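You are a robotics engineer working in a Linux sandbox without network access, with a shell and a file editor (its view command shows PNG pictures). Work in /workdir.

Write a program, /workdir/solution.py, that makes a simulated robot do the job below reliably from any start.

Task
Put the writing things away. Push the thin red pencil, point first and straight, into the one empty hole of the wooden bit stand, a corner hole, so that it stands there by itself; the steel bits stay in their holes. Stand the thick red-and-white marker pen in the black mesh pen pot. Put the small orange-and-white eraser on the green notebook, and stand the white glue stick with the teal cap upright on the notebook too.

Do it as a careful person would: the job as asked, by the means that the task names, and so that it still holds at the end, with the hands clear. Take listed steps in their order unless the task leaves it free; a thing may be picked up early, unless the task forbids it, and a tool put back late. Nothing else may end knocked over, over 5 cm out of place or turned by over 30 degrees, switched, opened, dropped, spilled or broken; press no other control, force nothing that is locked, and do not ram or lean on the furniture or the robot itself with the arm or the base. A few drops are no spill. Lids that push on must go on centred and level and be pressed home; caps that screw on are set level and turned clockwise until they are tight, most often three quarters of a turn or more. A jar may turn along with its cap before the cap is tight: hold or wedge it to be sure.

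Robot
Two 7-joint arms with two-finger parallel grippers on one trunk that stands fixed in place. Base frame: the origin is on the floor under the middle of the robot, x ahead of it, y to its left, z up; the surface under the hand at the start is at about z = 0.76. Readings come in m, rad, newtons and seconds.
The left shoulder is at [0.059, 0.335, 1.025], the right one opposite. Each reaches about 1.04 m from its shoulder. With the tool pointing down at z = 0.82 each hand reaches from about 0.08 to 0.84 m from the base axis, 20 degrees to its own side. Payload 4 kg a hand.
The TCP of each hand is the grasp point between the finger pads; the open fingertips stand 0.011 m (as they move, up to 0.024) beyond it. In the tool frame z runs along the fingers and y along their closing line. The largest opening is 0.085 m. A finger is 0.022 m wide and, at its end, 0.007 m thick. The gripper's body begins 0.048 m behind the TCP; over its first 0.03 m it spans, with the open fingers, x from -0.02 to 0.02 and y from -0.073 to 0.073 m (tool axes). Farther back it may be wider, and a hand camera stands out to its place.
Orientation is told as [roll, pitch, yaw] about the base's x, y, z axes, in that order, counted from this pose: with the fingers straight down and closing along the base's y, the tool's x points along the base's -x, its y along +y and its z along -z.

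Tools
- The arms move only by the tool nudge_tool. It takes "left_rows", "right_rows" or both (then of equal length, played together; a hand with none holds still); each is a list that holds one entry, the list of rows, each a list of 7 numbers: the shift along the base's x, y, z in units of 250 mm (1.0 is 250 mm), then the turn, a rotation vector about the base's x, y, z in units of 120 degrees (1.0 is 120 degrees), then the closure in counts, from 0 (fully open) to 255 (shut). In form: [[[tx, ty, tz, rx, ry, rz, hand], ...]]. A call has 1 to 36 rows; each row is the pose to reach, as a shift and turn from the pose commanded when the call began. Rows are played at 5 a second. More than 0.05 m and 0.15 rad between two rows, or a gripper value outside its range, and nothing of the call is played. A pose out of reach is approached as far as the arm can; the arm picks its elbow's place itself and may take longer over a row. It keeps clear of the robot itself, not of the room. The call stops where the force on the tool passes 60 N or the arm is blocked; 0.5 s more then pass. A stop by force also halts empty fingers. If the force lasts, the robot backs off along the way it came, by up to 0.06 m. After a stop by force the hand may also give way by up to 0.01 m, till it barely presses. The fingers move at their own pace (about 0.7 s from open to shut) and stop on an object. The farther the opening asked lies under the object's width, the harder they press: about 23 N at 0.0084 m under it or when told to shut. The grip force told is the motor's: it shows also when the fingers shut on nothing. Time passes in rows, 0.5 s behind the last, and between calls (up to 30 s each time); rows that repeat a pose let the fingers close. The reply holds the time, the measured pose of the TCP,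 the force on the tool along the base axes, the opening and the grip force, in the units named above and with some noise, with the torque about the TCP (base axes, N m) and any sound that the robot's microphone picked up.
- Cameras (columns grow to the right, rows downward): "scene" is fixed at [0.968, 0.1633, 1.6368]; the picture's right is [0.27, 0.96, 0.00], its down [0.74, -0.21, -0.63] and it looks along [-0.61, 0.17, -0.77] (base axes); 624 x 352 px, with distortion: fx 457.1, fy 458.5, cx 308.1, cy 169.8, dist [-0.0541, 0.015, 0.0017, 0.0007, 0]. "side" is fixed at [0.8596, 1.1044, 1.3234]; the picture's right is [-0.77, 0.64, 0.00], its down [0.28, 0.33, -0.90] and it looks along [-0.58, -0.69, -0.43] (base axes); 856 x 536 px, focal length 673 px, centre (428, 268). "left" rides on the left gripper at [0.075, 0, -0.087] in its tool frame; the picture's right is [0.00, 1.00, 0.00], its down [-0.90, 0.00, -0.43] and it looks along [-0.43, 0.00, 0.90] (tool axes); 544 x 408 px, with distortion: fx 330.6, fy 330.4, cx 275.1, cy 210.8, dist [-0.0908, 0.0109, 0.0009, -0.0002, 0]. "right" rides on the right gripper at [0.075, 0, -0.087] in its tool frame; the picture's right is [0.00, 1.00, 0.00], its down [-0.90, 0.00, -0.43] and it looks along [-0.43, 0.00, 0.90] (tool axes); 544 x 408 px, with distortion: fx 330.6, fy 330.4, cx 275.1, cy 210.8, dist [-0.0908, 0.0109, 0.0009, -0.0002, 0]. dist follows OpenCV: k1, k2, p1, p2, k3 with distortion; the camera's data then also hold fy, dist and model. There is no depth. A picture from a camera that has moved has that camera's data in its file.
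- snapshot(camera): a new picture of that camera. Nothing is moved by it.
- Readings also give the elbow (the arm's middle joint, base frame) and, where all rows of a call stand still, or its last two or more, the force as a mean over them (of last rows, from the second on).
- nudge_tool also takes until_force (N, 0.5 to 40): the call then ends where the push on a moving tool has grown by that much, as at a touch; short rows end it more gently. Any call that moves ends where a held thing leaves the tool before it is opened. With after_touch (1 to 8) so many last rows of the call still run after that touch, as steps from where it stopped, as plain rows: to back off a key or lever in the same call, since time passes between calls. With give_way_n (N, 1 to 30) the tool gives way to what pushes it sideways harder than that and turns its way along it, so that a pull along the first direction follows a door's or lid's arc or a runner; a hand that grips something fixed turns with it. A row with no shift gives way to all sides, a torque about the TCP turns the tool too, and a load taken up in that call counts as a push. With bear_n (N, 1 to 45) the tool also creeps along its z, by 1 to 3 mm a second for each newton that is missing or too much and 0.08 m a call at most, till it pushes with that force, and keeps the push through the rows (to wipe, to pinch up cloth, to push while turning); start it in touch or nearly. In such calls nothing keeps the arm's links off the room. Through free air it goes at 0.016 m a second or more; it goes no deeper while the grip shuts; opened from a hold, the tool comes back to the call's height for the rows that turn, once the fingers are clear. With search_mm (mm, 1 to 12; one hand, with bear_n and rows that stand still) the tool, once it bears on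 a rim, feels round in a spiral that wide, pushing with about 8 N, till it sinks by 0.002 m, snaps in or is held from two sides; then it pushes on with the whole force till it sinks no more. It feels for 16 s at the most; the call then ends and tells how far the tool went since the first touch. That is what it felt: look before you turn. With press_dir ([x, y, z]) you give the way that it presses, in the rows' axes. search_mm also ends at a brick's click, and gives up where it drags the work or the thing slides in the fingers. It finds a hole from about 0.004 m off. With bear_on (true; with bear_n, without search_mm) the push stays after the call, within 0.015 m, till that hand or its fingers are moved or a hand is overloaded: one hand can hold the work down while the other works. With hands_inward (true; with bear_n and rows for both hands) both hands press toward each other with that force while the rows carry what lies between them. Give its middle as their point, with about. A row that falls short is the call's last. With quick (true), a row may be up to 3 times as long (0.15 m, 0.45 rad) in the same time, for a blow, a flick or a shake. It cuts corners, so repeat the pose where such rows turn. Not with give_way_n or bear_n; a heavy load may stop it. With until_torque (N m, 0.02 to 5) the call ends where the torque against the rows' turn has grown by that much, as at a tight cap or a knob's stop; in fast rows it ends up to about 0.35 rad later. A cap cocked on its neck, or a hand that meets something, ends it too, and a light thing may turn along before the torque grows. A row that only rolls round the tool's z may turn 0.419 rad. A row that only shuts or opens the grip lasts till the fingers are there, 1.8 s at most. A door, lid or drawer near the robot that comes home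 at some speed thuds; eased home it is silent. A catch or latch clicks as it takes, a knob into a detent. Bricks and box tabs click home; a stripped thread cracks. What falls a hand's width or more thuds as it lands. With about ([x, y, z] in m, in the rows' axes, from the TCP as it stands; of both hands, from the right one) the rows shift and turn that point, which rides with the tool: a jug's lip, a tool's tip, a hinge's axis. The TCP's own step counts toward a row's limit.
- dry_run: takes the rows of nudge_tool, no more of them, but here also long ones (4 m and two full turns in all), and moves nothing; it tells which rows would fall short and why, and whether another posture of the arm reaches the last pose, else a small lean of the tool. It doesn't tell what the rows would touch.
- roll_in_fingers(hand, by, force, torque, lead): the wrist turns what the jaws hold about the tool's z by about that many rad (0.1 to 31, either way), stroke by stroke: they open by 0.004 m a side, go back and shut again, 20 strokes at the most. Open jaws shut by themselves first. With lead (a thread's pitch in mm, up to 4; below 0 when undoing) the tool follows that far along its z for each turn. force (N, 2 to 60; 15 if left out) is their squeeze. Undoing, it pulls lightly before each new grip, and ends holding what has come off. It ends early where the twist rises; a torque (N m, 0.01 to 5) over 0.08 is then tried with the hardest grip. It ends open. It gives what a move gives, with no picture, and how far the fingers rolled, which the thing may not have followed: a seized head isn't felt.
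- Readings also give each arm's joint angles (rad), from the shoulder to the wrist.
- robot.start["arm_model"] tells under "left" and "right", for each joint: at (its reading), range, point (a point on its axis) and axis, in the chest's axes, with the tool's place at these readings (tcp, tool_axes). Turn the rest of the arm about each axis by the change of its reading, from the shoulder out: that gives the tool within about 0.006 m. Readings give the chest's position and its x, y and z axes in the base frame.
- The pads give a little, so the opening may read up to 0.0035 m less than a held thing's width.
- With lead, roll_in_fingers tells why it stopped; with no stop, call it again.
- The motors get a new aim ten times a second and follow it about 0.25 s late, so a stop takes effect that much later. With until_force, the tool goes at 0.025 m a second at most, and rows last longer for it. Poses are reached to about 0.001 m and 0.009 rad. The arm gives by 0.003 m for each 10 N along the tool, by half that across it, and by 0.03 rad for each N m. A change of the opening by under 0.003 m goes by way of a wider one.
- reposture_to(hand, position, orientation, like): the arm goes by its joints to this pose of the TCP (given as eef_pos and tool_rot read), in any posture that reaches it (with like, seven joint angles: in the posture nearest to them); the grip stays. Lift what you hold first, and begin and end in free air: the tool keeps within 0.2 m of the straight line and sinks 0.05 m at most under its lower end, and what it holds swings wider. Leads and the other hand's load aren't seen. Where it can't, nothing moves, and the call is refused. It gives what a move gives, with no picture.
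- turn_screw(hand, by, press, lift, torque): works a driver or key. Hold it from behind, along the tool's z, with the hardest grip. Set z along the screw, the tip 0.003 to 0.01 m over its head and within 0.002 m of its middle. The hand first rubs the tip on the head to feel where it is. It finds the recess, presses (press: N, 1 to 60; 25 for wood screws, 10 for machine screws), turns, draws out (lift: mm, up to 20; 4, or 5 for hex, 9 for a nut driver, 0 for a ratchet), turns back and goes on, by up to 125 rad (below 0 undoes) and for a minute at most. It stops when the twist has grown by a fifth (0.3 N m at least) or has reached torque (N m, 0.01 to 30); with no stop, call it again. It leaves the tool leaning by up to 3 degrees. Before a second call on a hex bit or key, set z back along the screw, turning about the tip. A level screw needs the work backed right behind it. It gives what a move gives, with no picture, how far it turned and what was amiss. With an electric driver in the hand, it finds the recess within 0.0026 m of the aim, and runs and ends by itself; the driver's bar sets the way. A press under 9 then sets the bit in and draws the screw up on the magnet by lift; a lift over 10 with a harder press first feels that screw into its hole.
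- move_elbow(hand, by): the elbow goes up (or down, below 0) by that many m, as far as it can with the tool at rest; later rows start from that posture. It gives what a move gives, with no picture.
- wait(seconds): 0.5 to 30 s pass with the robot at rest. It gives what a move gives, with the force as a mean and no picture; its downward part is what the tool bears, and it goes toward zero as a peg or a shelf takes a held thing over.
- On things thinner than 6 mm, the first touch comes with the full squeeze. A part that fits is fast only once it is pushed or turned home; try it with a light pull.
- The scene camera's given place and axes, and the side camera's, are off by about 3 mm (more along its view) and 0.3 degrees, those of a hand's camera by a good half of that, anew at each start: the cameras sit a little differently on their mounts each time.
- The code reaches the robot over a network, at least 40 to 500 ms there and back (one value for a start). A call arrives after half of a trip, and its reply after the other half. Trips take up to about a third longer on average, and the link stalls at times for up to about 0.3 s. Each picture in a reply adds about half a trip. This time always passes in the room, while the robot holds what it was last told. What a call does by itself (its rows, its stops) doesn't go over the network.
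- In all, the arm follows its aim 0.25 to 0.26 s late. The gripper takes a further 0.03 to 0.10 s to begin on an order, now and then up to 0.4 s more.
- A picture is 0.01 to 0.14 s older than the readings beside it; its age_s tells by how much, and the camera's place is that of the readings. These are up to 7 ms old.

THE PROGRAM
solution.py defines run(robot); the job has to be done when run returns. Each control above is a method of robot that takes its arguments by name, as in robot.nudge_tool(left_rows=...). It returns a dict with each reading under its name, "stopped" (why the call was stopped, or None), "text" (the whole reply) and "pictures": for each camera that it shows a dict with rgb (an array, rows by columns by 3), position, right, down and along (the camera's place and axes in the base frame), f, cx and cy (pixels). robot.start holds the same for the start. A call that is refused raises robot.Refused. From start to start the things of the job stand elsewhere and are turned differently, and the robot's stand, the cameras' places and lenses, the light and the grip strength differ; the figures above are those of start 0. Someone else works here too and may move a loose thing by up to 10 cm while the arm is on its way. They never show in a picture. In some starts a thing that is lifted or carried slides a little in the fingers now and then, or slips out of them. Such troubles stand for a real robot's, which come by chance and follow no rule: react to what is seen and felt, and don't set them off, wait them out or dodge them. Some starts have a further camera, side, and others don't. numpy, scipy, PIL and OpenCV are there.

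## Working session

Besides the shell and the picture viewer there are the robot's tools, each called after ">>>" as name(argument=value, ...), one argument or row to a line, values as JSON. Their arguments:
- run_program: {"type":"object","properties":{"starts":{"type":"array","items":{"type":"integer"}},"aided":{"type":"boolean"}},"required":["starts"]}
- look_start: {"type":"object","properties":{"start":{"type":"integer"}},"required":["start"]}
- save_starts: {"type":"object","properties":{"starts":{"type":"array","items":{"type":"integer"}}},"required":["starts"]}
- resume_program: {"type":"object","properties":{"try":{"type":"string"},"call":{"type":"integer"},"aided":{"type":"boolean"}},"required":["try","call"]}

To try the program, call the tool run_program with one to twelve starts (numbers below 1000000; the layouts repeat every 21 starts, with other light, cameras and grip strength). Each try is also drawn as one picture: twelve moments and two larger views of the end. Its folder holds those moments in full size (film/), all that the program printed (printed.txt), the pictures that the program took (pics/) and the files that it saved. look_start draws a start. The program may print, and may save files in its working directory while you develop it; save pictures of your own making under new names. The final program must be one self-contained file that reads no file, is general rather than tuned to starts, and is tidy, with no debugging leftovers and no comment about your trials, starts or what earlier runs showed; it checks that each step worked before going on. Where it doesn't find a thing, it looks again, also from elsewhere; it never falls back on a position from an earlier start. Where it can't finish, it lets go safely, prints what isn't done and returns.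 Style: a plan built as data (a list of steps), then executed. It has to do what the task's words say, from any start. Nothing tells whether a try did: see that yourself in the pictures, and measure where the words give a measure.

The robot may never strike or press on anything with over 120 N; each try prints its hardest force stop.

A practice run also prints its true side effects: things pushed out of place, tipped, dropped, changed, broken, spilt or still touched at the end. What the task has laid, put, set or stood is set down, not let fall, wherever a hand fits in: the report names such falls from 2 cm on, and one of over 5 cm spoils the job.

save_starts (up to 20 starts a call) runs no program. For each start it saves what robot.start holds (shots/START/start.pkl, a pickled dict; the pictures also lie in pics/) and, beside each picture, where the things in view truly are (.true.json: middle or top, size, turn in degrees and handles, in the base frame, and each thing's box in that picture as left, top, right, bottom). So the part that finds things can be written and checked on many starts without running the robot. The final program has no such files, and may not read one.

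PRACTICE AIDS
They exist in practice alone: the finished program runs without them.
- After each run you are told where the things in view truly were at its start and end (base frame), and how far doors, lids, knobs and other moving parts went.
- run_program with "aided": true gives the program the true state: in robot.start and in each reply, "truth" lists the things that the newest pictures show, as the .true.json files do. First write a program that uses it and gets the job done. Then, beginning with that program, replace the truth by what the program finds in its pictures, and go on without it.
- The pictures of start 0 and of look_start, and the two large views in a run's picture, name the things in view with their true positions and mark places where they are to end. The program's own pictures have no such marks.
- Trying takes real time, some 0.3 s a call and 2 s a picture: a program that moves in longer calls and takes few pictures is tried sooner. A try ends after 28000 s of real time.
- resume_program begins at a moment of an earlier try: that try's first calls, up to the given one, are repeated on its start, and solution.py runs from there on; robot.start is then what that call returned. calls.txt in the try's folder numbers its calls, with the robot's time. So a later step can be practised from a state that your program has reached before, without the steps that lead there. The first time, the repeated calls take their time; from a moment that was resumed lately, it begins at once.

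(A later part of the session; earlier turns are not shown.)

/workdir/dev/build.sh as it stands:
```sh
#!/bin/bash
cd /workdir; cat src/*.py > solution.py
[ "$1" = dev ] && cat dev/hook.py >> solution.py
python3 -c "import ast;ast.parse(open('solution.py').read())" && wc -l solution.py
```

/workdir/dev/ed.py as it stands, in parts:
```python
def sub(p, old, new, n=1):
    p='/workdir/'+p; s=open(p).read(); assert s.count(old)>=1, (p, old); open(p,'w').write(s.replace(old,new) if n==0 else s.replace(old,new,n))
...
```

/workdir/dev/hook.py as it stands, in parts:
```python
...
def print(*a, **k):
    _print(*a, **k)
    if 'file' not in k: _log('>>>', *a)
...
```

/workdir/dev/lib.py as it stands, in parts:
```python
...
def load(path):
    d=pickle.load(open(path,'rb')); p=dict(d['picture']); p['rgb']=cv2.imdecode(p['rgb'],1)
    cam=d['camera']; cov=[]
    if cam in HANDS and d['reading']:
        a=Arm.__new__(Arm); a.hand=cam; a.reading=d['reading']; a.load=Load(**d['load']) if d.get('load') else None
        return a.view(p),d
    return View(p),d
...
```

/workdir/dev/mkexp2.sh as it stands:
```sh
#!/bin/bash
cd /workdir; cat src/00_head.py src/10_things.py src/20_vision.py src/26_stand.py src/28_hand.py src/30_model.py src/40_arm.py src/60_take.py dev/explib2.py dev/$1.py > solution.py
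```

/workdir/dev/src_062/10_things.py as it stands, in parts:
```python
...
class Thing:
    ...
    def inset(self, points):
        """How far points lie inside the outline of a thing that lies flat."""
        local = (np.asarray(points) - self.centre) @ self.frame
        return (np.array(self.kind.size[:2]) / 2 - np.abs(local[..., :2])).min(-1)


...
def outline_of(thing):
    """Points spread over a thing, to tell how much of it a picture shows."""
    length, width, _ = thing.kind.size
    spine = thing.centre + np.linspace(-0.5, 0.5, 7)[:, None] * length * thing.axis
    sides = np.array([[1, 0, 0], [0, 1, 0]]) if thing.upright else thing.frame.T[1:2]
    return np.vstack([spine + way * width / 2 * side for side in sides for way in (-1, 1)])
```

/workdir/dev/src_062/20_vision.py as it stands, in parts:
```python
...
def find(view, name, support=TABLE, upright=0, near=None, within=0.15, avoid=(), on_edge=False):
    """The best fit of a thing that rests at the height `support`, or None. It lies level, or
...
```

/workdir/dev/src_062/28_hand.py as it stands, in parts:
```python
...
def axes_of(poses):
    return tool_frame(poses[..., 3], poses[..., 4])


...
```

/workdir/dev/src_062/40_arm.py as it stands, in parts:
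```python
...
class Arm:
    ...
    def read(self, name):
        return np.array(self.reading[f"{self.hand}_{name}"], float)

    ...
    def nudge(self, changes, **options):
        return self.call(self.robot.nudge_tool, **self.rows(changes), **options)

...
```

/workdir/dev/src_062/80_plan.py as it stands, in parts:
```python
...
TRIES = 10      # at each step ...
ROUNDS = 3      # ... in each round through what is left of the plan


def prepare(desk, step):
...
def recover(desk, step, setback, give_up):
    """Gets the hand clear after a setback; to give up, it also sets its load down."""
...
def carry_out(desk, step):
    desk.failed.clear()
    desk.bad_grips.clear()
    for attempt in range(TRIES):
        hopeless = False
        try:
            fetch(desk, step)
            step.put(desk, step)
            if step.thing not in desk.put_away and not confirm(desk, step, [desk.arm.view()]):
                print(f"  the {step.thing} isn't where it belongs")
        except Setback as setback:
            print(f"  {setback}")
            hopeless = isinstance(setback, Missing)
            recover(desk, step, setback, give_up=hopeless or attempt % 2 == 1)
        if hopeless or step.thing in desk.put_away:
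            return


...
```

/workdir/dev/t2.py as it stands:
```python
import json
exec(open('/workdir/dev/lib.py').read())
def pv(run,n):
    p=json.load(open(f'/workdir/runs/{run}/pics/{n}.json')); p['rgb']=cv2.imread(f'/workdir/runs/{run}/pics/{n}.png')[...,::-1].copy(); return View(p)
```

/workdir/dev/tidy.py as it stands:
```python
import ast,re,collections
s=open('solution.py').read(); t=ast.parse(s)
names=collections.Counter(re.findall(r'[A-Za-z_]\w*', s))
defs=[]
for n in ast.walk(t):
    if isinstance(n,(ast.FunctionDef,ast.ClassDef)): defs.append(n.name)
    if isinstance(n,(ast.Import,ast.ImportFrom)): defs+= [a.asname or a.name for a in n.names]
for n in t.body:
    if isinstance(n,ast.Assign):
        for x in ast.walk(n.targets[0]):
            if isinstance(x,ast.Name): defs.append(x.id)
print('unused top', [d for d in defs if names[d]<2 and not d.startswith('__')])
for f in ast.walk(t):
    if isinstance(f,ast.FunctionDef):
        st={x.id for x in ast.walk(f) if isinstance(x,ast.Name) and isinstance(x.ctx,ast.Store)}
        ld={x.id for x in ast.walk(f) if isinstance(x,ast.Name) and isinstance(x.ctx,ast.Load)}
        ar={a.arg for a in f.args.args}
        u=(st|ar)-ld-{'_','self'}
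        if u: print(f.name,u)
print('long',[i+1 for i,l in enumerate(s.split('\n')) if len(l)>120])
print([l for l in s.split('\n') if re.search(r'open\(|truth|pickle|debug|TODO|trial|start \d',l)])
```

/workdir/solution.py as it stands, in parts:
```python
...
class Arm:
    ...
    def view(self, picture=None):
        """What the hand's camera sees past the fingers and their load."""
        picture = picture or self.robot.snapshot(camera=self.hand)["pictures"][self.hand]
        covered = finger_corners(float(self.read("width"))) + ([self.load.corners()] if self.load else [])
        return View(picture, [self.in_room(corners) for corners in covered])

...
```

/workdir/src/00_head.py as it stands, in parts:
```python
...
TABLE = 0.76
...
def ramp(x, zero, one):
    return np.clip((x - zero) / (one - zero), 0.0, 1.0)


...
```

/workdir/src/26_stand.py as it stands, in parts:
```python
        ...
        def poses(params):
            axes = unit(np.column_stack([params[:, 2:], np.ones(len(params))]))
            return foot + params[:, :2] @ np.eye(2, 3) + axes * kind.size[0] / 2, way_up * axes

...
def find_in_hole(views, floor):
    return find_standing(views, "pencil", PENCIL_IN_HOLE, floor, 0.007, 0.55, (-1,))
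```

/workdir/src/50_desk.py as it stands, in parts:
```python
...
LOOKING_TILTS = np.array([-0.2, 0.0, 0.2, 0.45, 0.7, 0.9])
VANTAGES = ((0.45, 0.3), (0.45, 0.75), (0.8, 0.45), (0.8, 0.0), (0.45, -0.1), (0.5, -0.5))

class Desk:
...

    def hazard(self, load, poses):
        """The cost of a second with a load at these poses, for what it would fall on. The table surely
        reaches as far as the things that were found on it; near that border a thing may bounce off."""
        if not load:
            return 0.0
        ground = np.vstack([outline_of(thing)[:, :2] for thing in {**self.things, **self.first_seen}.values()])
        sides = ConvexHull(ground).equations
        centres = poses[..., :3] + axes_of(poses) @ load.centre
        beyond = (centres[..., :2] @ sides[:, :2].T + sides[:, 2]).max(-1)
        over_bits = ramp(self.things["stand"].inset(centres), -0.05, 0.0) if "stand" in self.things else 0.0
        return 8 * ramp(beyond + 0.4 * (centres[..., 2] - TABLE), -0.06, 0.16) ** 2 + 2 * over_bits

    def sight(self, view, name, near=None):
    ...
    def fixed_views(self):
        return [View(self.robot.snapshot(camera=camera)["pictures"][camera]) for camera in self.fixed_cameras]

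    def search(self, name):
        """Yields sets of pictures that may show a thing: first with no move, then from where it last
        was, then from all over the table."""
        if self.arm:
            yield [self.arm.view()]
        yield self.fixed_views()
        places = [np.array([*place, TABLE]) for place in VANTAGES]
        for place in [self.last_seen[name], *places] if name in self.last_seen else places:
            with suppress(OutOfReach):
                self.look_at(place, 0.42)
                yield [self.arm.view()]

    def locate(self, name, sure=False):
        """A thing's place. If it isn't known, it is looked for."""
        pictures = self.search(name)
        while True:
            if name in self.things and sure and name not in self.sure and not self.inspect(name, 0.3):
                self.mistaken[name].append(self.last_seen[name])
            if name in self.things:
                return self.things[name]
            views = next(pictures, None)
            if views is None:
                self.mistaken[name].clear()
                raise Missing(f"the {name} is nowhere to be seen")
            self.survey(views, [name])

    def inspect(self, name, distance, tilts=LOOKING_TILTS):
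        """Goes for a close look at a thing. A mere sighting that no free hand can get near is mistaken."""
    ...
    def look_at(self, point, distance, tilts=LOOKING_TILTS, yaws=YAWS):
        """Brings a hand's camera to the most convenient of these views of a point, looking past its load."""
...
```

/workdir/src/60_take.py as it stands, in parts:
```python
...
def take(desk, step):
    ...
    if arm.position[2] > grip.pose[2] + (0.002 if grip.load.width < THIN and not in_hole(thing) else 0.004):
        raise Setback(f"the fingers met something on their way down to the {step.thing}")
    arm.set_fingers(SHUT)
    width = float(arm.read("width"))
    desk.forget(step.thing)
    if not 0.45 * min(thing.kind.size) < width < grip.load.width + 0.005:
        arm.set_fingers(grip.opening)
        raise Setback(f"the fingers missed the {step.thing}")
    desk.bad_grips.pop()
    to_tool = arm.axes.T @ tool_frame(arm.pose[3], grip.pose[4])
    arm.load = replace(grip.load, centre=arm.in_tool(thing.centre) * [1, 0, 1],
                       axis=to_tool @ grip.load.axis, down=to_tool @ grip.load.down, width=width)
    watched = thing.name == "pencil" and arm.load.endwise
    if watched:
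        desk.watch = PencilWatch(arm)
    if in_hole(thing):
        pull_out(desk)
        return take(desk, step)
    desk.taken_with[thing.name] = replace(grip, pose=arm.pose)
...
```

View /workdir/view/m.png

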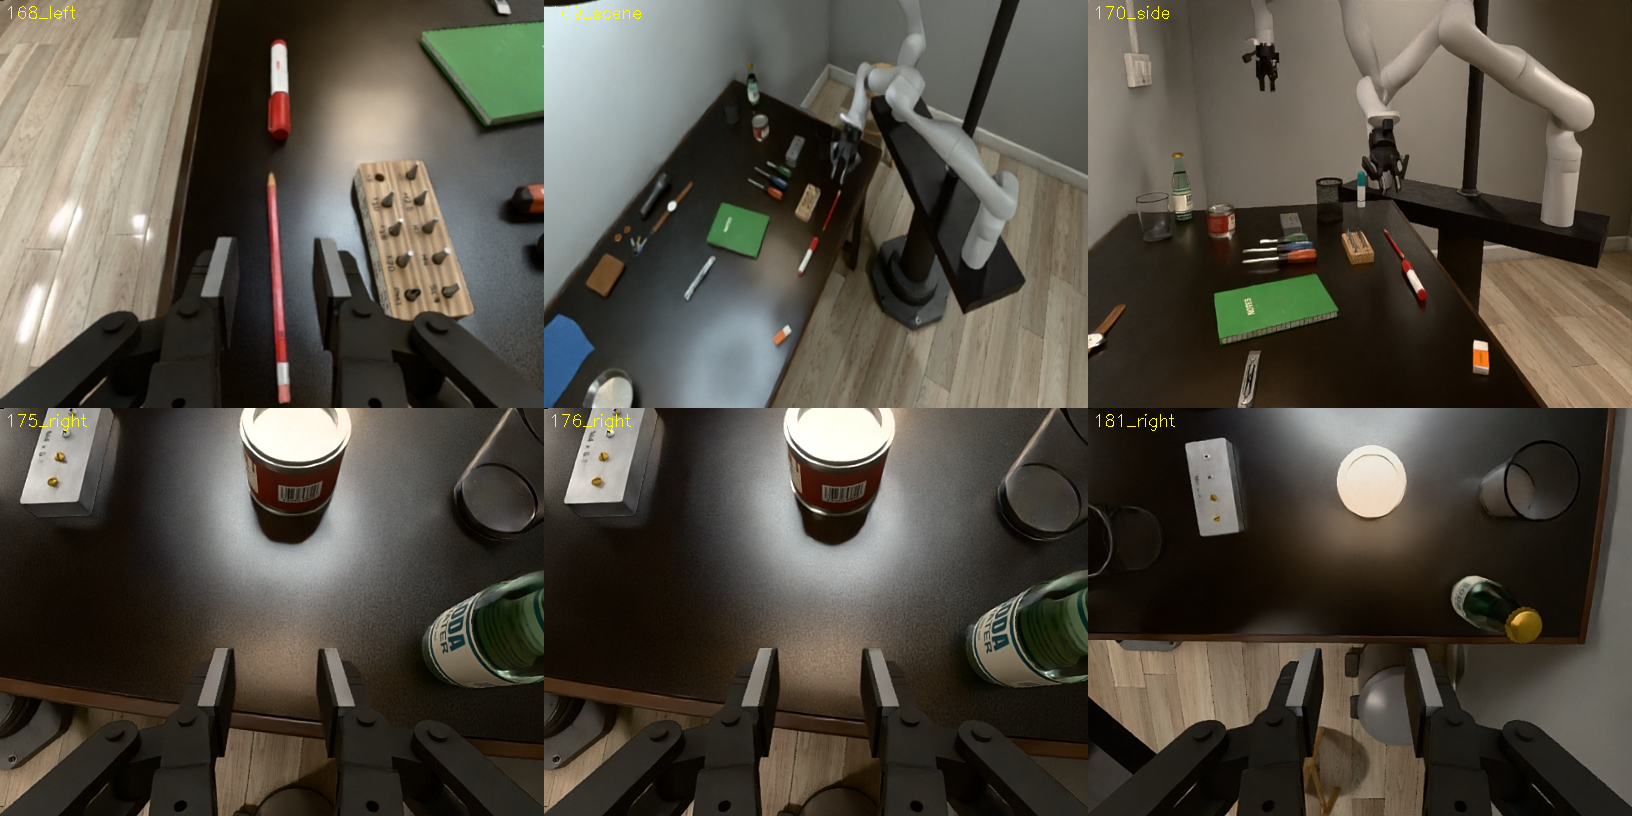

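```bash
cd /workdir && cat dev/lib.py | head -20; python - <<'E'
exec(open('/workdir/dev/t2.py').read())
run='069_start289'
for n in ['168_left','169_scene','170_side','177_scene','178_side','181_right','184_right','188_right','191_right','194_right','197_right','201_right','204_right']:
    v=pv(run,n); f=find(v,'pencil'); g=find_in_hole([v],np.array([0.657,0.018,0.761]))
    print(n, np.round(v.eye,2), f and (np.round(f.centre,3), round(np.degrees(f.yaw)), round(f.score,2)), 'hole', round(g.score,2))
E
```

```text
import sys,os,glob,pickle,time
exec(''.join(open(f'/workdir/src/{f}').read() for f in sorted(os.listdir('/workdir/src'))))
def load(path):
    d=pickle.load(open(path,'rb')); p=dict(d['picture']); p['rgb']=cv2.imdecode(p['rgb'],1)
    cam=d['camera']; cov=[]
    if cam in HANDS and d['reading']:
        a=Arm.__new__(Arm); a.hand=cam; a.reading=d['reading']; a.load=Load(**d['load']) if d.get('load') else None
        return a.view(p),d
    return View(p),d
def true_thing(d,n):
    t=d['truth'][n]; z=t.get('foot_top_z'); up=z and z[1]-z[0]>0.08
    return Thing(n,np.array(t['centre']),UP if up else level(np.radians(t['yaw'])))
168_left [ 0.49 -0.03  1.  ] (array([0.544, 0.029, 0.764]), 48, 0.84) hole 0.36
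169_scene [0.88 0.86 1.92] (array([0.546, 0.015, 0.764]), 49, 0.72) hole 0.24
170_side [1.4  0.54 1.14] (array([0.539, 0.024, 0.764]), 47, 0.89) hole 0.24
177_scene [0.88 0.86 1.92] (array([0.548, 0.023, 0.764]), 47, 0.72) hole 0.24
178_side [1.4  0.54 1.14] (array([0.538, 0.024, 0.764]), 46, 0.88) hole 0.24
181_right [ 0.71 -0.44  1.18] None hole 0.6
184_right [0.48 0.2  1.17] (array([0.544, 0.03 , 0.764]), 49, 0.74) hole 0.61
188_right [0.45 0.48 1.08] None hole 0.6
191_right [0.66 0.31 1.13] (array([0.735, 0.209, 0.764]), -121, 0.31) hole 0.6
194_right [0.7  0.   1.17] (array([0.548, 0.026, 0.764]), 48, 0.73) hole 0.41
197_right [ 0.52 -0.06  1.17] (array([0.545, 0.026, 0.764]), 49, 0.78) hole 0.6
201_right [ 0.5  -0.5   1.18] (array([ 0.732, -0.408,  0.764]), 13, 0.53) hole 0.6
204_right [0.64 0.12 1.02] (array([0.545, 0.027, 0.764]), 48, 0.84) hole 0.46
```

```bash
cd /workdir && python - <<'E'
exec(open('/workdir/dev/t2.py').read())
run='069_start289'
r='runs/069_start289/pics/'
ims=[]
for n in ['090_left','098_left','102_left','105_left','106_left','108_scene','109_side','114_left','118_left','122_left']:
    v=pv(run,n); f=find(v,'pencil'); s=find(v,'stand')
    print(n, np.round(v.eye,2), f and (np.round(f.centre,3), round(np.degrees(f.yaw)), round(f.score,2)), s and (np.round(s.centre,3), round(s.score,2)))
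for n in ['090_left','098_left','102_left','105_left','114_left','118_left']:
    im=cv2.resize(cv2.imread(r+n+'.png'),(544,408)); cv2.putText(im,n,(5,18),0,0.55,(0,255,255),1); ims.append(im)
cv2.imwrite('view/m.png',np.vstack([np.hstack(ims[:3]),np.hstack(ims[3:])]))
E
awk '$2>115 && $2<196' runs/069_start289/calls.txt | grep -v dry | tr '\n' ';' | sed 's/ s / /g; s/nudge_tool/n/g'
```

```text
090_left [0.57 0.13 0.89] (array([ 0.758, -0.069,  0.764]), 134, 0.79) (array([ 0.632, -0.022,  0.77 ]), 0.93)
098_left [0.52 0.01 0.93] (array([0.57 , 0.057, 0.764]), 43, 0.83) (array([ 0.635, -0.022,  0.77 ]), 0.82)
102_left [ 0.63 -0.02  1.01] (array([0.572, 0.054, 0.764]), 42, 0.94) (array([ 0.653, -0.003,  0.77 ]), 0.86)
105_left [ 0.5  -0.02  1.01] (array([0.572, 0.06 , 0.764]), 43, 0.71) (array([ 0.634, -0.024,  0.77 ]), 0.84)
106_left [ 0.5  -0.02  1.01] (array([0.571, 0.058, 0.764]), 43, 0.71) (array([ 0.634, -0.023,  0.77 ]), 0.81)
108_scene [0.88 0.86 1.92] (array([0.572, 0.047, 0.764]), 45, 0.74) (array([ 0.637, -0.031,  0.77 ]), 0.89)
109_side [1.4  0.54 1.14] (array([0.563, 0.051, 0.764]), 42, 0.75) (array([ 0.632, -0.021,  0.77 ]), 0.87)
114_left [0.64 0.14 1.01] (array([0.568, 0.051, 0.764]), 43, 0.87) (array([ 0.635, -0.025,  0.77 ]), 0.86)
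118_left [0.64 0.12 1.  ] (array([0.571, 0.056, 0.764]), 44, 0.98) (array([ 0.649, -0.006,  0.77 ]), 0.83)
122_left [0.54 0.02 0.92] (array([0.57 , 0.056, 0.764]), 43, 0.84) (array([ 0.633, -0.024,  0.77 ]), 0.79)
63 115.2 n;64 115.5 snapshot;65 117.2 n;67 122.8 n;68 123.0 snapshot;69 124.8 n;70 130.2 n;71 130.5 snapshot;72 132.4 n;74 138.1 n;75 142.1 n;76 143.4 n;77 145.1 n;78 145.4 snapshot;80 148.7 n;81 149.1 snapshot;83 152.3 n;84 152.7 snapshot;85 153.2 snapshot;86 153.6 snapshot;87 154.1 snapshot;89 158.8 n;90 162.4 n;91 162.7 snapshot;93 167.6 n;94 170.9 n;95 171.2 snapshot;97 175.3 n;98 175.6 snapshot;99 178.9 n;100 180.3 n;101 180.6 snapshot;102 182.3 n;104 188.1 n;105 188.4 snapshot;106 190.2 n;107 193.7 n;108 194.0 snapshot;109 195.8 n;
```

View /workdir/view/m.png

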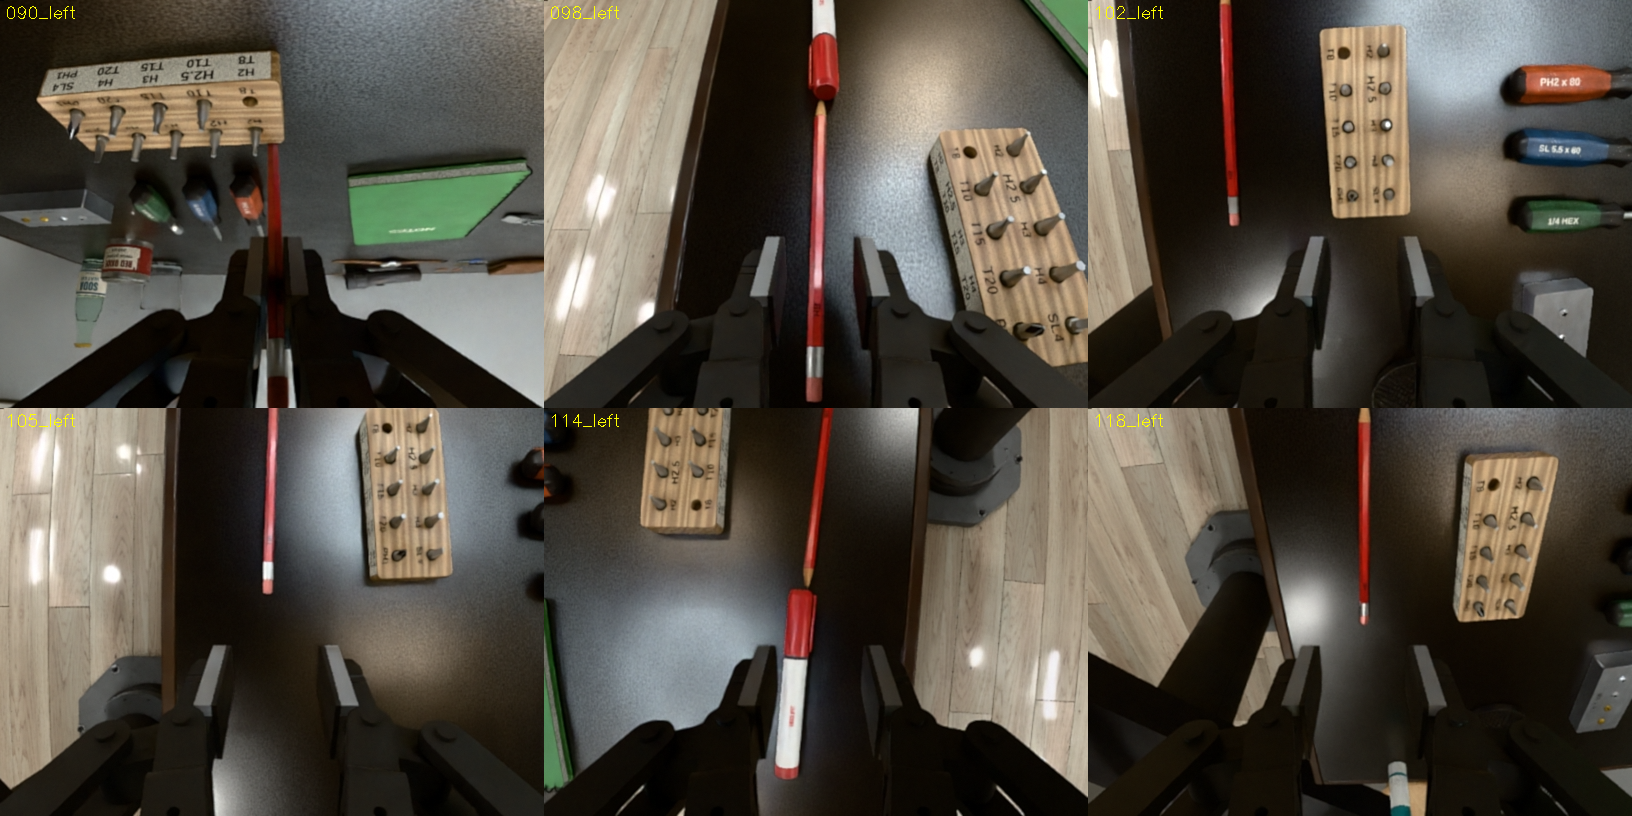

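```bash
cd /workdir && sed -n 62,125p src/26_stand.py; ls runs/069_start290/pics/*.png | xargs -n1 basename | sed 's/.png//' | head -60 | tr '\n' ' '; python - <<'E'
import cv2,numpy as np,glob,json
r='runs/069_start290/pics/'
for f in sorted(glob.glob(r+'*left.json'))[:45]:
    p=json.load(open(f)); print(f[-13:-10], np.round(p['position'],3), round(p['down'][2],2), end=' | ')
E
```

```text
def edge(positions, profile):
    """Where a profile falls most steeply."""
    fall = profile[:-8] - profile[8:]
    return np.average(positions[4:-4], weights=np.maximum(fall - 0.4 * fall.max(), 1e-9))


def paint_ends(view, centre, axis):
    """Where the rear and the front end of the pencil's paint seem to be, measured from where the
    pencil is thought to be: two distances along it and two beside it (NaN where unseen)."""
    across = unit(np.cross(axis, view.eye - centre))
    image = view.rgb.astype(np.float32) @ np.float32([1, -2, 1])

    def redness(lengths, sides, toward=0.0):
        points = lengths[..., None] * axis + sides[..., None] * across + toward * np.cross(across, axis)
        return sample(image, view.project(centre + points))

    sides, stations = np.arange(-0.012, 0.0121, 0.0001), np.linspace(-0.04, 0.05, 10)
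    middles = []
    for station in stations:
        profile = redness(station + np.linspace(-0.005, 0.005, 15)[:, None], sides).mean(0)
        middle = sides[np.argmax(np.convolve(profile, np.ones(75), "same"))]
        borders = [middle + outward * np.arange(0.0017, 0.006, 0.0001) for outward in (-1, 1)]
        middles.append(np.mean([edge(border, np.interp(border, sides, profile)) for border in borders]))
    slope, offset = theilslopes(middles, stations, method="joint")[:2]

    def spine(lengths):
        band = offset + slope * lengths[:, None] + np.linspace(-0.0015, 0.0015, 7)
        return redness(lengths[:, None], band, 0.0036).mean(1)

    def end_of(inner, outer):
        outward = np.sign(outer - inner)
        lengths = np.arange(inner, outer, 0.0005 * outward)
        last = np.argmax(np.cumsum(ramp(spine(lengths), 12, 32) - 0.5))
        window = lengths[last] + outward * np.arange(-0.0045, 0.0026, 0.0001)
        return edge(window, spine(window)) if 4 < last < len(lengths) - 4 else np.nan

    front = end_of(0.02, 0.12)
    rear = np.nan if np.isnan(front) else end_of(front - 0.122, front - 0.152)
    return np.array([rear, front]), offset + slope * np.array([front - PAINT_LENGTH, front])


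def find_standing(views, name, kind, foot, play, lean, ways_up):
    """The best fit of a rod whose foot is within `play` of a place and whose slope is at most `lean`."""
    fits = []
    feet, slopes = disc(play, 0.014), disc(lean, 0.7 * kind.size[1] / kind.size[0])
    guesses = np.array([[*place, *slope] for place in feet for slope in slopes])
    for way_up in ways_up:
        def poses(params):
            axes = unit(np.column_stack([params[:, 2:], np.ones(len(params))]))
            return foot + params[:, :2] @ np.eye(2, 3) + axes * kind.size[0] / 2, way_up * axes

        def score(params):
            allowed = (np.hypot(*params[:, :2].T) <= play) & (np.hypot(*params[:, 2:].T) <= lean)
            return allowed * np.prod([view.match(kind, *poses(params)) for view in views], 0) ** (1 / len(views))

        steps = kind.size[1] * np.array([0.22, 0.22, 2.0, 2.0])
        params, quality = climb(score, guesses[np.argmax(score(guesses))], steps, shrinks=3)
        fits.append(Thing(name, *(value[0] for value in poses(params[None])), quality))
    return max(fits, key=lambda fit: fit.score)


def find_in_pot(view, place):
000_left 000_right 000_scene 000_side 006_left 011_left 015_left 018_left 025_left 029_left 032_left 036_left 043_left 047_left 050_left 054_left 069_left 073_left 076_left 080_left 083_left 088_left 092_left 094_left 095_scene 096_side 099_left 103_left 106_left 116_left 120_left 123_left 127_left 130_left 137_left 140_left 144_left 147_left 153_left 156_left 160_left 161_left 164_left 166_left 171_left 174_left 177_left 183_left 194_left 197_left 201_left 209_left 212_left 216_left 217_left 220_left 222_left 227_left 231_left 234_left 000 [0.33  0.593 1.167] 0.43 | 006 [0.419 0.381 1.01 ] 0.24 | 011 [0.321 0.415 1.01 ] -0.01 | 015 [0.322 0.402 0.919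] -0.33 | 018 [0.323 0.403 0.9  ] -0.33 | 025 [0.323 0.402 1.008] -0.33 | 029 [0.322 0.477 0.987] -0.26 | 032 [0.322 0.405 0.92 ] -0.33 | 036 [0.323 0.407 0.9  ] -0.33 | 043 [0.368 0.468 1.124] 0.05 | 047 [0.235 0.609 0.986] -0.25 | 050 [0.391 0.508 1.013] 0.42 | 054 [0.437 0.476 0.891] 0.43 | 069 [0.389 0.51  1.023] -0.0 | 073 [0.39  0.508 0.918] -0.34 | 076 [0.413 0.495 0.987] -0.25 | 080 [0.375 0.518 0.919] -0.33 | 083 [0.37  0.517 0.9  ] -0.33 | 088 [0.43  0.611 0.963] 0.94 | 092 [0.401 0.563 0.927] 0.94 | 094 [0.401 0.563 0.997] 0.94 | 099 [0.491 0.382 1.01 ] 0.25 | 103 [0.423 0.612 0.967] 0.94 | 106 [0.394 0.562 0.926] 0.95 | 116 [0.321 0.423 0.929] -0.33 | 120 [0.419 0.383 1.011] 0.23 | 123 [0.322 0.411 1.009] 0.0 | 127 [0.324 0.428 0.919] -0.34 | 130 [0.32  0.428 0.9  ] -0.33 | 137 [0.367 0.486 1.122] 0.07 | 140 [0.315 0.712 0.986] -0.26 | 144 [0.326 0.658 0.92 ] -0.33 | 147 [0.325 0.66  0.899] -0.34 | 153 [0.432 0.613 0.964] 0.94 | 156 [0.4   0.563 0.937] 0.94 | 160 [0.412 0.568 0.927] 0.94 | 161 [0.412 0.568 0.927] 0.94 | 164 [0.405 0.571 0.929] 0.94 | 166 [0.406 0.571 0.928] 0.94 | 171 [0.407 0.571 0.999] 0.94 | 174 [0.404 0.639 1.075] 0.84 | 177 [0.244 0.562 1.075] 0.84 | 183 [0.391 0.595 0.883] 0.99 | 194 [0.205 0.462 0.967] -0.45 | 197 [0.301 0.391 0.919] -0.33 | 
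```

```bash
cd /workdir && python - <<'E'
import cv2,numpy as np
ims=[]
for run,n in [('289','081'),('289','086'),('289','090'),('290','083'),('290','088'),('290','092'),('290','103'),('290','106')]:
    im=cv2.imread(f'runs/069_start{run}/pics/{n}_left.png')[:,80:470].copy(); cv2.putText(im,run+':'+n,(5,18),0,0.55,(0,255,255),1); ims.append(im)
cv2.imwrite('view/m.png',np.vstack([np.hstack(ims[:4]),np.hstack(ims[4:])]))
E
python - <<'E'
exec(open('/workdir/dev/t2.py').read())
for n in ['081','086','090']:
    v=pv('069_start289',n+'_left'); print(n,np.round(v.eye,3))
E
```

```text
081 [ 0.501 -0.017  0.899]
086 [0.54  0.16  0.947]
090 [0.57  0.13  0.888]
```

View /workdir/view/m.png

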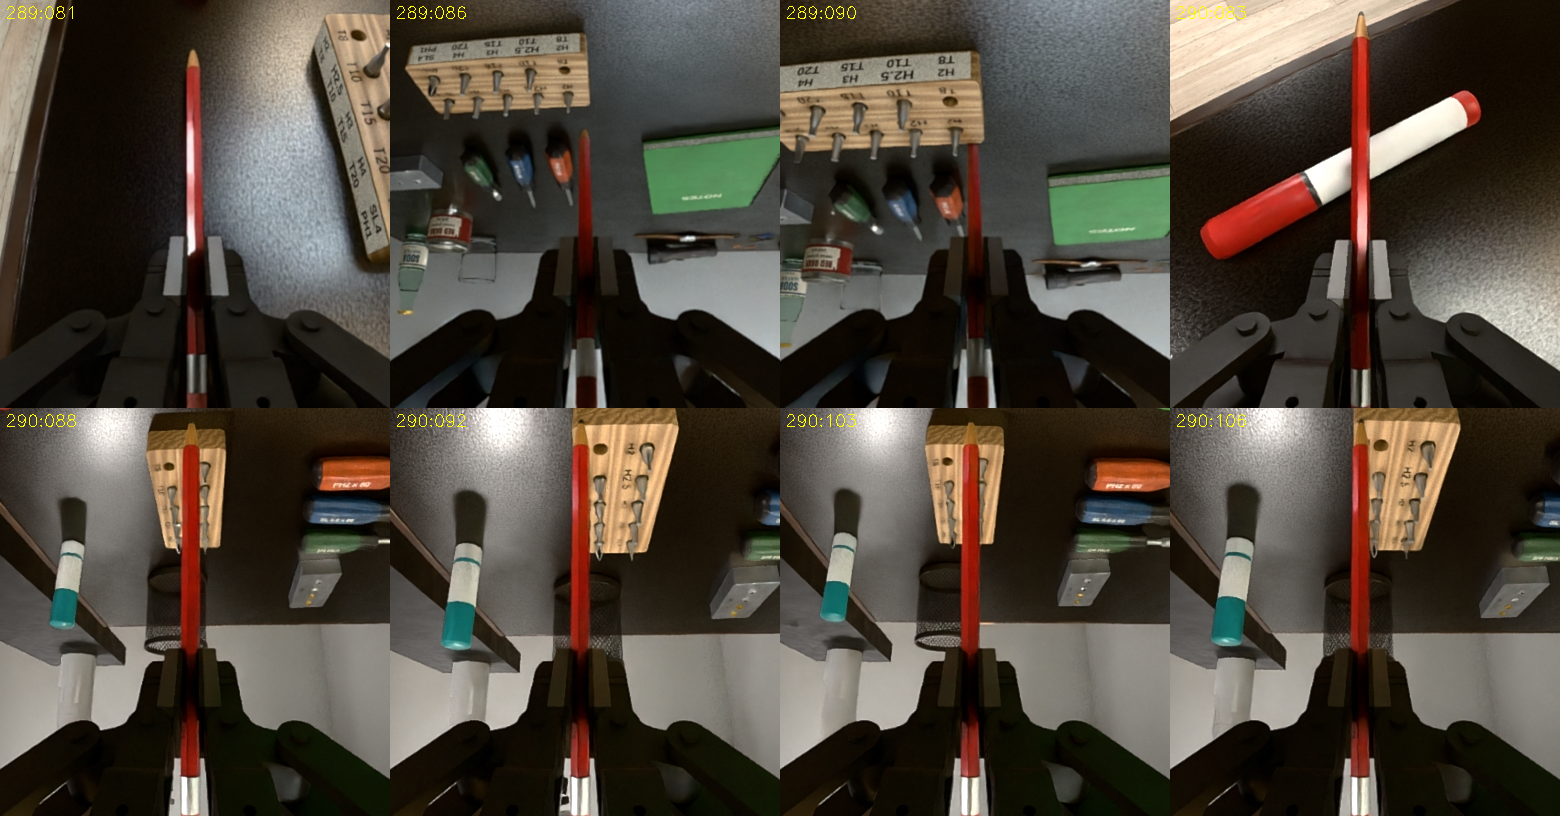

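```bash
cd /workdir && cp -r src dev/src_069 && cat dev/ed.py dev/res.sh dev/hook_resume.py && python - <<'E'
exec(open('dev/ed.py').read())
sub('src/50_desk.py','''    def hazard(self, load, poses):
        """The cost of a second with a load at these poses, for what it would fall on. The table surely
        reaches as far as the things that were found on it; near that border a thing may bounce off."""
        if not load:
            return 0.0
        ground = np.vstack([outline_of(thing)[:, :2] for thing in {**self.things, **self.first_seen}.values()])
        sides = ConvexHull(ground).equations
        centres = poses[..., :3] + axes_of(poses) @ load.centre
        beyond = (centres[..., :2] @ sides[:, :2].T + sides[:, 2]).max(-1)
        over_bits = ramp(self.things["stand"].inset(centres), -0.05, 0.0) if "stand" in self.things else 0.0
        return 8 * ramp(beyond + 0.4 * (centres[..., 2] - TABLE), -0.06, 0.16) ** 2 + 2 * over_bits
''','''    def beyond(self, points):
        """How far points lie outside the part of the table on which the things were found."""
        ground = np.vstack([outline_of(thing)[:, :2] for thing in {**self.things, **self.first_seen}.values()])
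        sides = ConvexHull(ground).equations
        return (points[..., :2] @ sides[:, :2].T + sides[:, 2]).max(-1)

    def hazard(self, load, poses):
        """The cost of a second with a load at these poses, for what it would fall on. Near the border
        of the known part of the table a thing may bounce off."""
        if not load:
            return 0.0
        centres = poses[..., :3] + axes_of(poses) @ load.centre
        over_bits = ramp(self.things["stand"].inset(centres), -0.05, 0.0) if "stand" in self.things else 0.0
        return 8 * ramp(self.beyond(centres) + 0.4 * (centres[..., 2] - TABLE), -0.06, 0.16) ** 2 + 2 * over_bits
''')
sub('src/50_desk.py','''        """A thing's place. If it isn't known, it is looked for."""
        pictures = self.search(name)
        while True:
            if name in self.things and sure and name not in self.sure and not self.inspect(name, 0.3):
                self.mistaken[name].append(self.last_seen[name])
''','''        """A thing's place. If it isn't known, it is looked for. A sighting far from the other things
        is checked from high up, since something tall may stand there."""
        pictures = self.search(name)
        while True:
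            if name in self.things and name not in self.sure:
                astray = self.beyond(self.things[name].centre) > 0.15
                if (sure or astray) and not self.inspect(name, HIGH_LOOK if astray else 0.3):
                    self.mistaken[name].append(self.last_seen[name])
''')
sub('src/50_desk.py','self.look_at(place, 0.42)','self.look_at(place, HIGH_LOOK)')
sub('src/50_desk.py','VANTAGES = (','HIGH_LOOK = 0.42\nVANTAGES = (')
sub('src/60_take.py','''    desk.bad_grips.pop()
''','''    desk.bad_grips.pop()
    desk.mistaken[step.thing].clear()
''')
sub('src/80_plan.py','''    for attempt in range(TRIES):
        hopeless = False
        try:''','''    searches = 0
    for attempt in range(TRIES):
        try:''')
sub('src/80_plan.py','''            hopeless = isinstance(setback, Missing)
            recover(desk, step, setback, give_up=hopeless or attempt % 2 == 1)
        if hopeless or step.thing in desk.put_away:
''','''            missing = isinstance(setback, Missing)
            searches += missing
            recover(desk, step, setback, give_up=missing or attempt % 2 == 1)
        if step.thing in desk.put_away or searches == SEARCHES:
''')
sub('src/80_plan.py','''ROUNDS = 3      # ... in each round through what is left of the plan
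''','''ROUNDS = 3      # ... in each round through what is left of the plan
SEARCHES = 2    # after so many in vain, the other steps go first
''')
E
dev/build.sh; python dev/tidy.py
```

```text
def sub(p, old, new, n=1):
    p='/workdir/'+p; s=open(p).read(); assert s.count(old)>=1, (p, old); open(p,'w').write(s.replace(old,new) if n==0 else s.replace(old,new,n))
def between(p, a, b, new):
    p='/workdir/'+p; s=open(p).read(); i=s.index(a); j=s.index(b,i) if b else len(s); open(p,'w').write(s[:i]+new+s[j:])
#!/bin/bash
# usage: res.sh 'python assignments'
cd /workdir; dev/build.sh dev; echo "$1" >> solution.py; cat dev/hook_resume.py >> solution.py

# ======== RESUME HOOK ========
def run(robot):
    st = dict(robot.start)
    print(sorted(k for k in st if not k.startswith(('left', 'right'))))
    if 'arm_model' not in st:
        st['arm_model'] = {'left': {'point': [[0.059, 0.335, 0]]}, 'right': {'point': [[0.059, -0.335, 0]]}}
    st['pictures'] = {}
    for cam in ('scene', 'side', 'left', 'right'):
        try: st['pictures'][cam] = robot.snapshot(camera=cam)['pictures'][cam]
        except robot.Refused: pass
    p = _Proxy(robot); p.start = st
    try:
        desk = Desk(p); desk.fallen |= set(_FALLEN); desk.arm = desk.arms[_HAND]
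        for n in _FALLEN:
            if n in desk.things: desk.forget(n)
        for n, (c, yaw) in _FIRST.items():
            desk.first_seen[n] = Thing(n, np.array(c), UP if yaw is None else level(np.radians(yaw)))
        if '_PENCIL' in globals():
            desk.pencil_floor = np.array([*_PENCIL, 0.77]); desk.believe(Thing('pencil', desk.pencil_floor + 0.086 * UP, -UP)); desk.put_away.add('pencil')
        if '_EXTRA' in globals(): exec(_EXTRA)
        for step in PLAN:
            if step.thing in _STEPS: carry_out(desk, step)
        withdraw(desk)
    except _Abort: print('ABORT')
    except Exception:
        _log(_tb.format_exc()); raise
1979 solution.py
unused top ['run']
long []
[]
```

```bash
cd /workdir && dev/res.sh '_FALLEN=["pencil"]; _HAND="left"; _STEPS=["pencil"]; _FIRST={"pencil":([0.544,0.021,0.764],45),"marker":([0.686,0.163,0.769],-135),"pot":([0.498,-0.226,0.809],None),"glue":([0.355,-0.211,0.808],None)}; _EXTRA="desk.mistaken[\"pencil\"].append(np.array([0.544,0.021,0.764]))"'
```

```text
2080 solution.py
```

>>> resume_program(
  try="069_start289",
  call=137,
)

```text
start 289: the program ran to its end; ended at 470 s after 141 calls; force stops 0; side effects: none; picture: runs/070_start289/film.png
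truly, at the start (base frame, m): pencil middle [0.544, 0.021, 0.764], turned -135.0 degrees; stand hole for the size eight star bit top [0.661, 0.015, 0.77], turned -135.0 degrees; marker pen middle [0.686, 0.163, 0.769], turned -135.0 degrees; pen pot middle [0.498, -0.226, 0.809], turned 71.0 degrees; eraser middle [0.837, 0.364, 0.766], turned -160.0 degrees; notebook middle [0.928, -0.006, 0.766], turned -122.0 degrees; glue stick middle [0.355, -0.211, 0.808], turned -70.0 degrees; small cross bit middle [0.593, -0.053, 0.783], turned -45.0 degrees; narrow flat bit middle [0.612, -0.071, 0.783], turned -45.0 degrees; size twenty star bit middle [0.61, -0.036, 0.783], turned -45.0 degrees; four millimetre hex bit middle [0.629, -0.054, 0.783], turned -45.0 degrees; size fifteen star bit middle [0.627, -0.019, 0.783], turned -45.0 degrees; three millimetre hex bit middle [0.646, -0.037, 0.783], turned -45.0 degrees; screw test block middle [0.622, -0.269, 0.77], turned -129.0 degrees; bit stand middle [0.636, -0.028, 0.769], turned -135.0 degrees; size ten star bit middle [0.644, -0.002, 0.783], turned -45.0 degrees
truly, at the end (base frame, m): pencil middle [0.656, 0.027, 0.856], turned -95.0 degrees; stand hole for the size eight star bit top [0.655, 0.023, 0.77], turned -131.0 degrees; marker pen middle [0.686, 0.163, 0.769], turned -135.0 degrees; pen pot middle [0.498, -0.226, 0.809], turned 71.0 degrees; eraser middle [0.837, 0.364, 0.766], turned -160.0 degrees; notebook middle [0.928, -0.006, 0.766], turned -122.0 degrees; glue stick middle [0.355, -0.211, 0.808], turned -70.0 degrees; right lamp switch middle [0.606, -0.982, 1.124], turned to 9.0 degrees (shut -9.0, open 9.0); ring light switch middle [0.646, -0.943, 1.124], turned to 9.0 degrees (shut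 -9.0, open 9.0)
truly, parts that move: right lamp switch turns from -9 (shut) to 9 (open) degrees: 9 at the start, 9 to 9 on the way, 9 at the end; ring light switch turns from -9 (shut) to 9 (open) degrees: 9 at the start, 9 to 9 on the way, 9 at the end
['arm_model', 'chest axes', 'chest position', 'pictures', 'stopped', 'text', 'time_s']
  the pencil is nowhere to be seen
  the pencil slipped out of the fingers
  the pencil slipped out of the fingers
```

```bash
cd /workdir && grep -v "dry\|best_route" runs/070_start289/log.txt | sed 's/ q\[.*//; s/ cpu.*//' | cut -c1-110 | sed -n 1,48p; grep -n ">>>\|WATCH" runs/070_start289/log.txt | cut -c1-100
```

```text
>>> ['arm_model', 'chest axes', 'chest position', 'pictures', 'stopped', 'text', 'time_s']
    see marker 0.89 [0.692 0.168] 
    see pencil 0.88 [0.539 0.024] 
    see glue 0.95 [0.350 -0.209] up 
    see eraser 1.00 [0.835 0.365] 
    see notebook 1.00 [0.926 -0.015] 
    see stand 0.89 [0.641 -0.013] 
    see pot 1.11 [0.490 -0.230] up 
#2 t245.9 nudge l n9 p[0.6018 -0.0522 0.9089] y45 t12 w0.0852 f[-0.5 -0.3 0.1]
#3 snap left
    see stand 0.98 [0.633 -0.025] 
    see stand 0.70 [0.632 -0.023] 
    emptiness [0.34 0.01 0.02 0.02] true 
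#5 t249.8 nudge l n10 p[0.4885 -0.2048 1.0136] y90 t-12 w0.0852 f[0.6 -0.3 0.0]
#6 snap left
    see pot 0.67 [0.498 -0.224] up 
    see glue 0.92 [0.356 -0.208] up 
#7 snap left
#8 snap scene
#9 snap side
    see pencil 0.68 [0.715 -0.430] 
#11 t257.9 nudge l n22 p[0.5731 -0.2856 1.0196] y-45 t40 w0.0852 f[0.9 -0.5 0.2]
#12 snap left
    LOST pencil 0.38 shows 1.00 
#14 t262.9 nudge l n15 p[0.2896 0.0510 1.1527] y-45 t0 w0.0852 f[-0.7 0.2 -0.4]
#15 t275.0 repos l n0 p[0.2892 0.0507 1.1528] y-45 t0 w0.0852 f[-0.2 -0.3 -0.5]
#17 t279.3 nudge l n14 p[0.6505 -0.1880 0.9717] y-75 t52 w0.0852 f[-0.3 0.5 0.6]
#18 snap left
#20 t284.2 nudge l n15 p[0.4538 0.2919 1.0863] y-75 t0 w0.0852 f[0.4 -0.3 -0.9]
#21 snap left
#23 t288.8 nudge l n13 p[0.4493 0.7403 1.0846] y-90 t0 w0.0852 f[0.3 -0.8 0.2]
#24 snap left
#26 t292.9 nudge l n11 p[0.7041 0.5427 1.0549] y-45 t26 w0.0852 f[0.7 0.3 0.3]
#27 snap left
#29 t297.5 nudge l n13 p[0.7351 0.1158 1.0559] y-60 t26 w0.0852 f[0.1 0.9 -0.4]
#30 snap left
#32 t301.4 nudge l n10 p[0.4636 -0.0482 1.0793] y-105 t11 w0.0852 f[-0.2 -0.8 0.3]
#33 snap left
#35 t305.2 nudge l n9 p[0.5015 -0.2962 1.0164] y-90 t40 w0.0852 f[0.4 -0.6 0.7]
#36 snap left
>>>   the pencil is nowhere to be seen
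#37 snap left
#38 snap scene
#39 snap side
    see pencil 0.85 [0.539 0.024] 
    best_grip left [0.51 -0.01 0.79 0.82 0.79] w0.0076 cost 5.4
#41 t313.2 nudge l n21 p[0.4748 -0.0444 0.8981] y47 t26 w0.0339 f[-0.5 0.0 -0.3]
#42 snap left
1:>>> ['arm_model', 'chest axes', 'chest position', 'pictures', 'stopped', 'text', 'time_s']
53:>>>   the pencil is nowhere to be seen
81:    WATCH lean [-0.10 -0.36] tip [0.6312 0.0696 0.8039] centre [0.6310 0.0690 0.8899] true None h
83:>>>   the pencil slipped out of the fingers
161:>>>   the pencil slipped out of the fingers
194:    WATCH lean [0.03 -0.13] tip [0.6275 0.0708 0.8096] centre [0.6275 0.0706 0.8956] true None h
199:    WATCH lean [0.44 0.13] tip [0.6633 0.0267 0.7799] centre [0.6639 0.0269 0.8659] true None ho
205:    WATCH lean [0.36 -0.18] tip [0.6557 0.0187 0.7708] centre [0.6562 0.0184 0.8568] true None h
208:    WATCH lean [0.29 -0.12] tip [0.6558 0.0186 0.7708] centre [0.6563 0.0184 0.8568] true None h
213:    WATCH lean [1.76 1.01] tip [0.6548 0.0231 0.7706] centre [0.6574 0.0246 0.8566] true None ho
217:    WATCH lean [1.38 1.09] tip [0.6549 0.0231 0.7704] centre [0.6569 0.0247 0.8564] true None ho
221:    WATCH lean [0.58 1.06] tip [0.6548 0.0233 0.7707] centre [0.6556 0.0249 0.8567] true None ho
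226:    WATCH lean [0.92 1.70] tip [0.6549 0.0231 0.7704] centre [0.6563 0.0257 0.8563] true None ho
```

```bash
cd /workdir && python - <<'E'
exec(open('dev/ed.py').read())
sub('src/50_desk.py','''        if self.arm:
            yield [self.arm.view()]
        yield self.fixed_views()
        places = [np.array([*place, TABLE]) for place in VANTAGES]
        for place in [self.last_seen[name], *places] if name in self.last_seen else places:
''','''        places = [np.array([*place, TABLE]) for place in VANTAGES]
        if name in self.last_seen:
            places.insert(0, self.last_seen[name])
        if self.arm:
            yield [self.arm.view()]
        yield self.fixed_views()
        for place in places:
''')
E
dev/build.sh; python dev/tidy.py; cp solution.py dev/cand_071.py
```

```text
1981 solution.py
unused top ['run']
long []
[]
```

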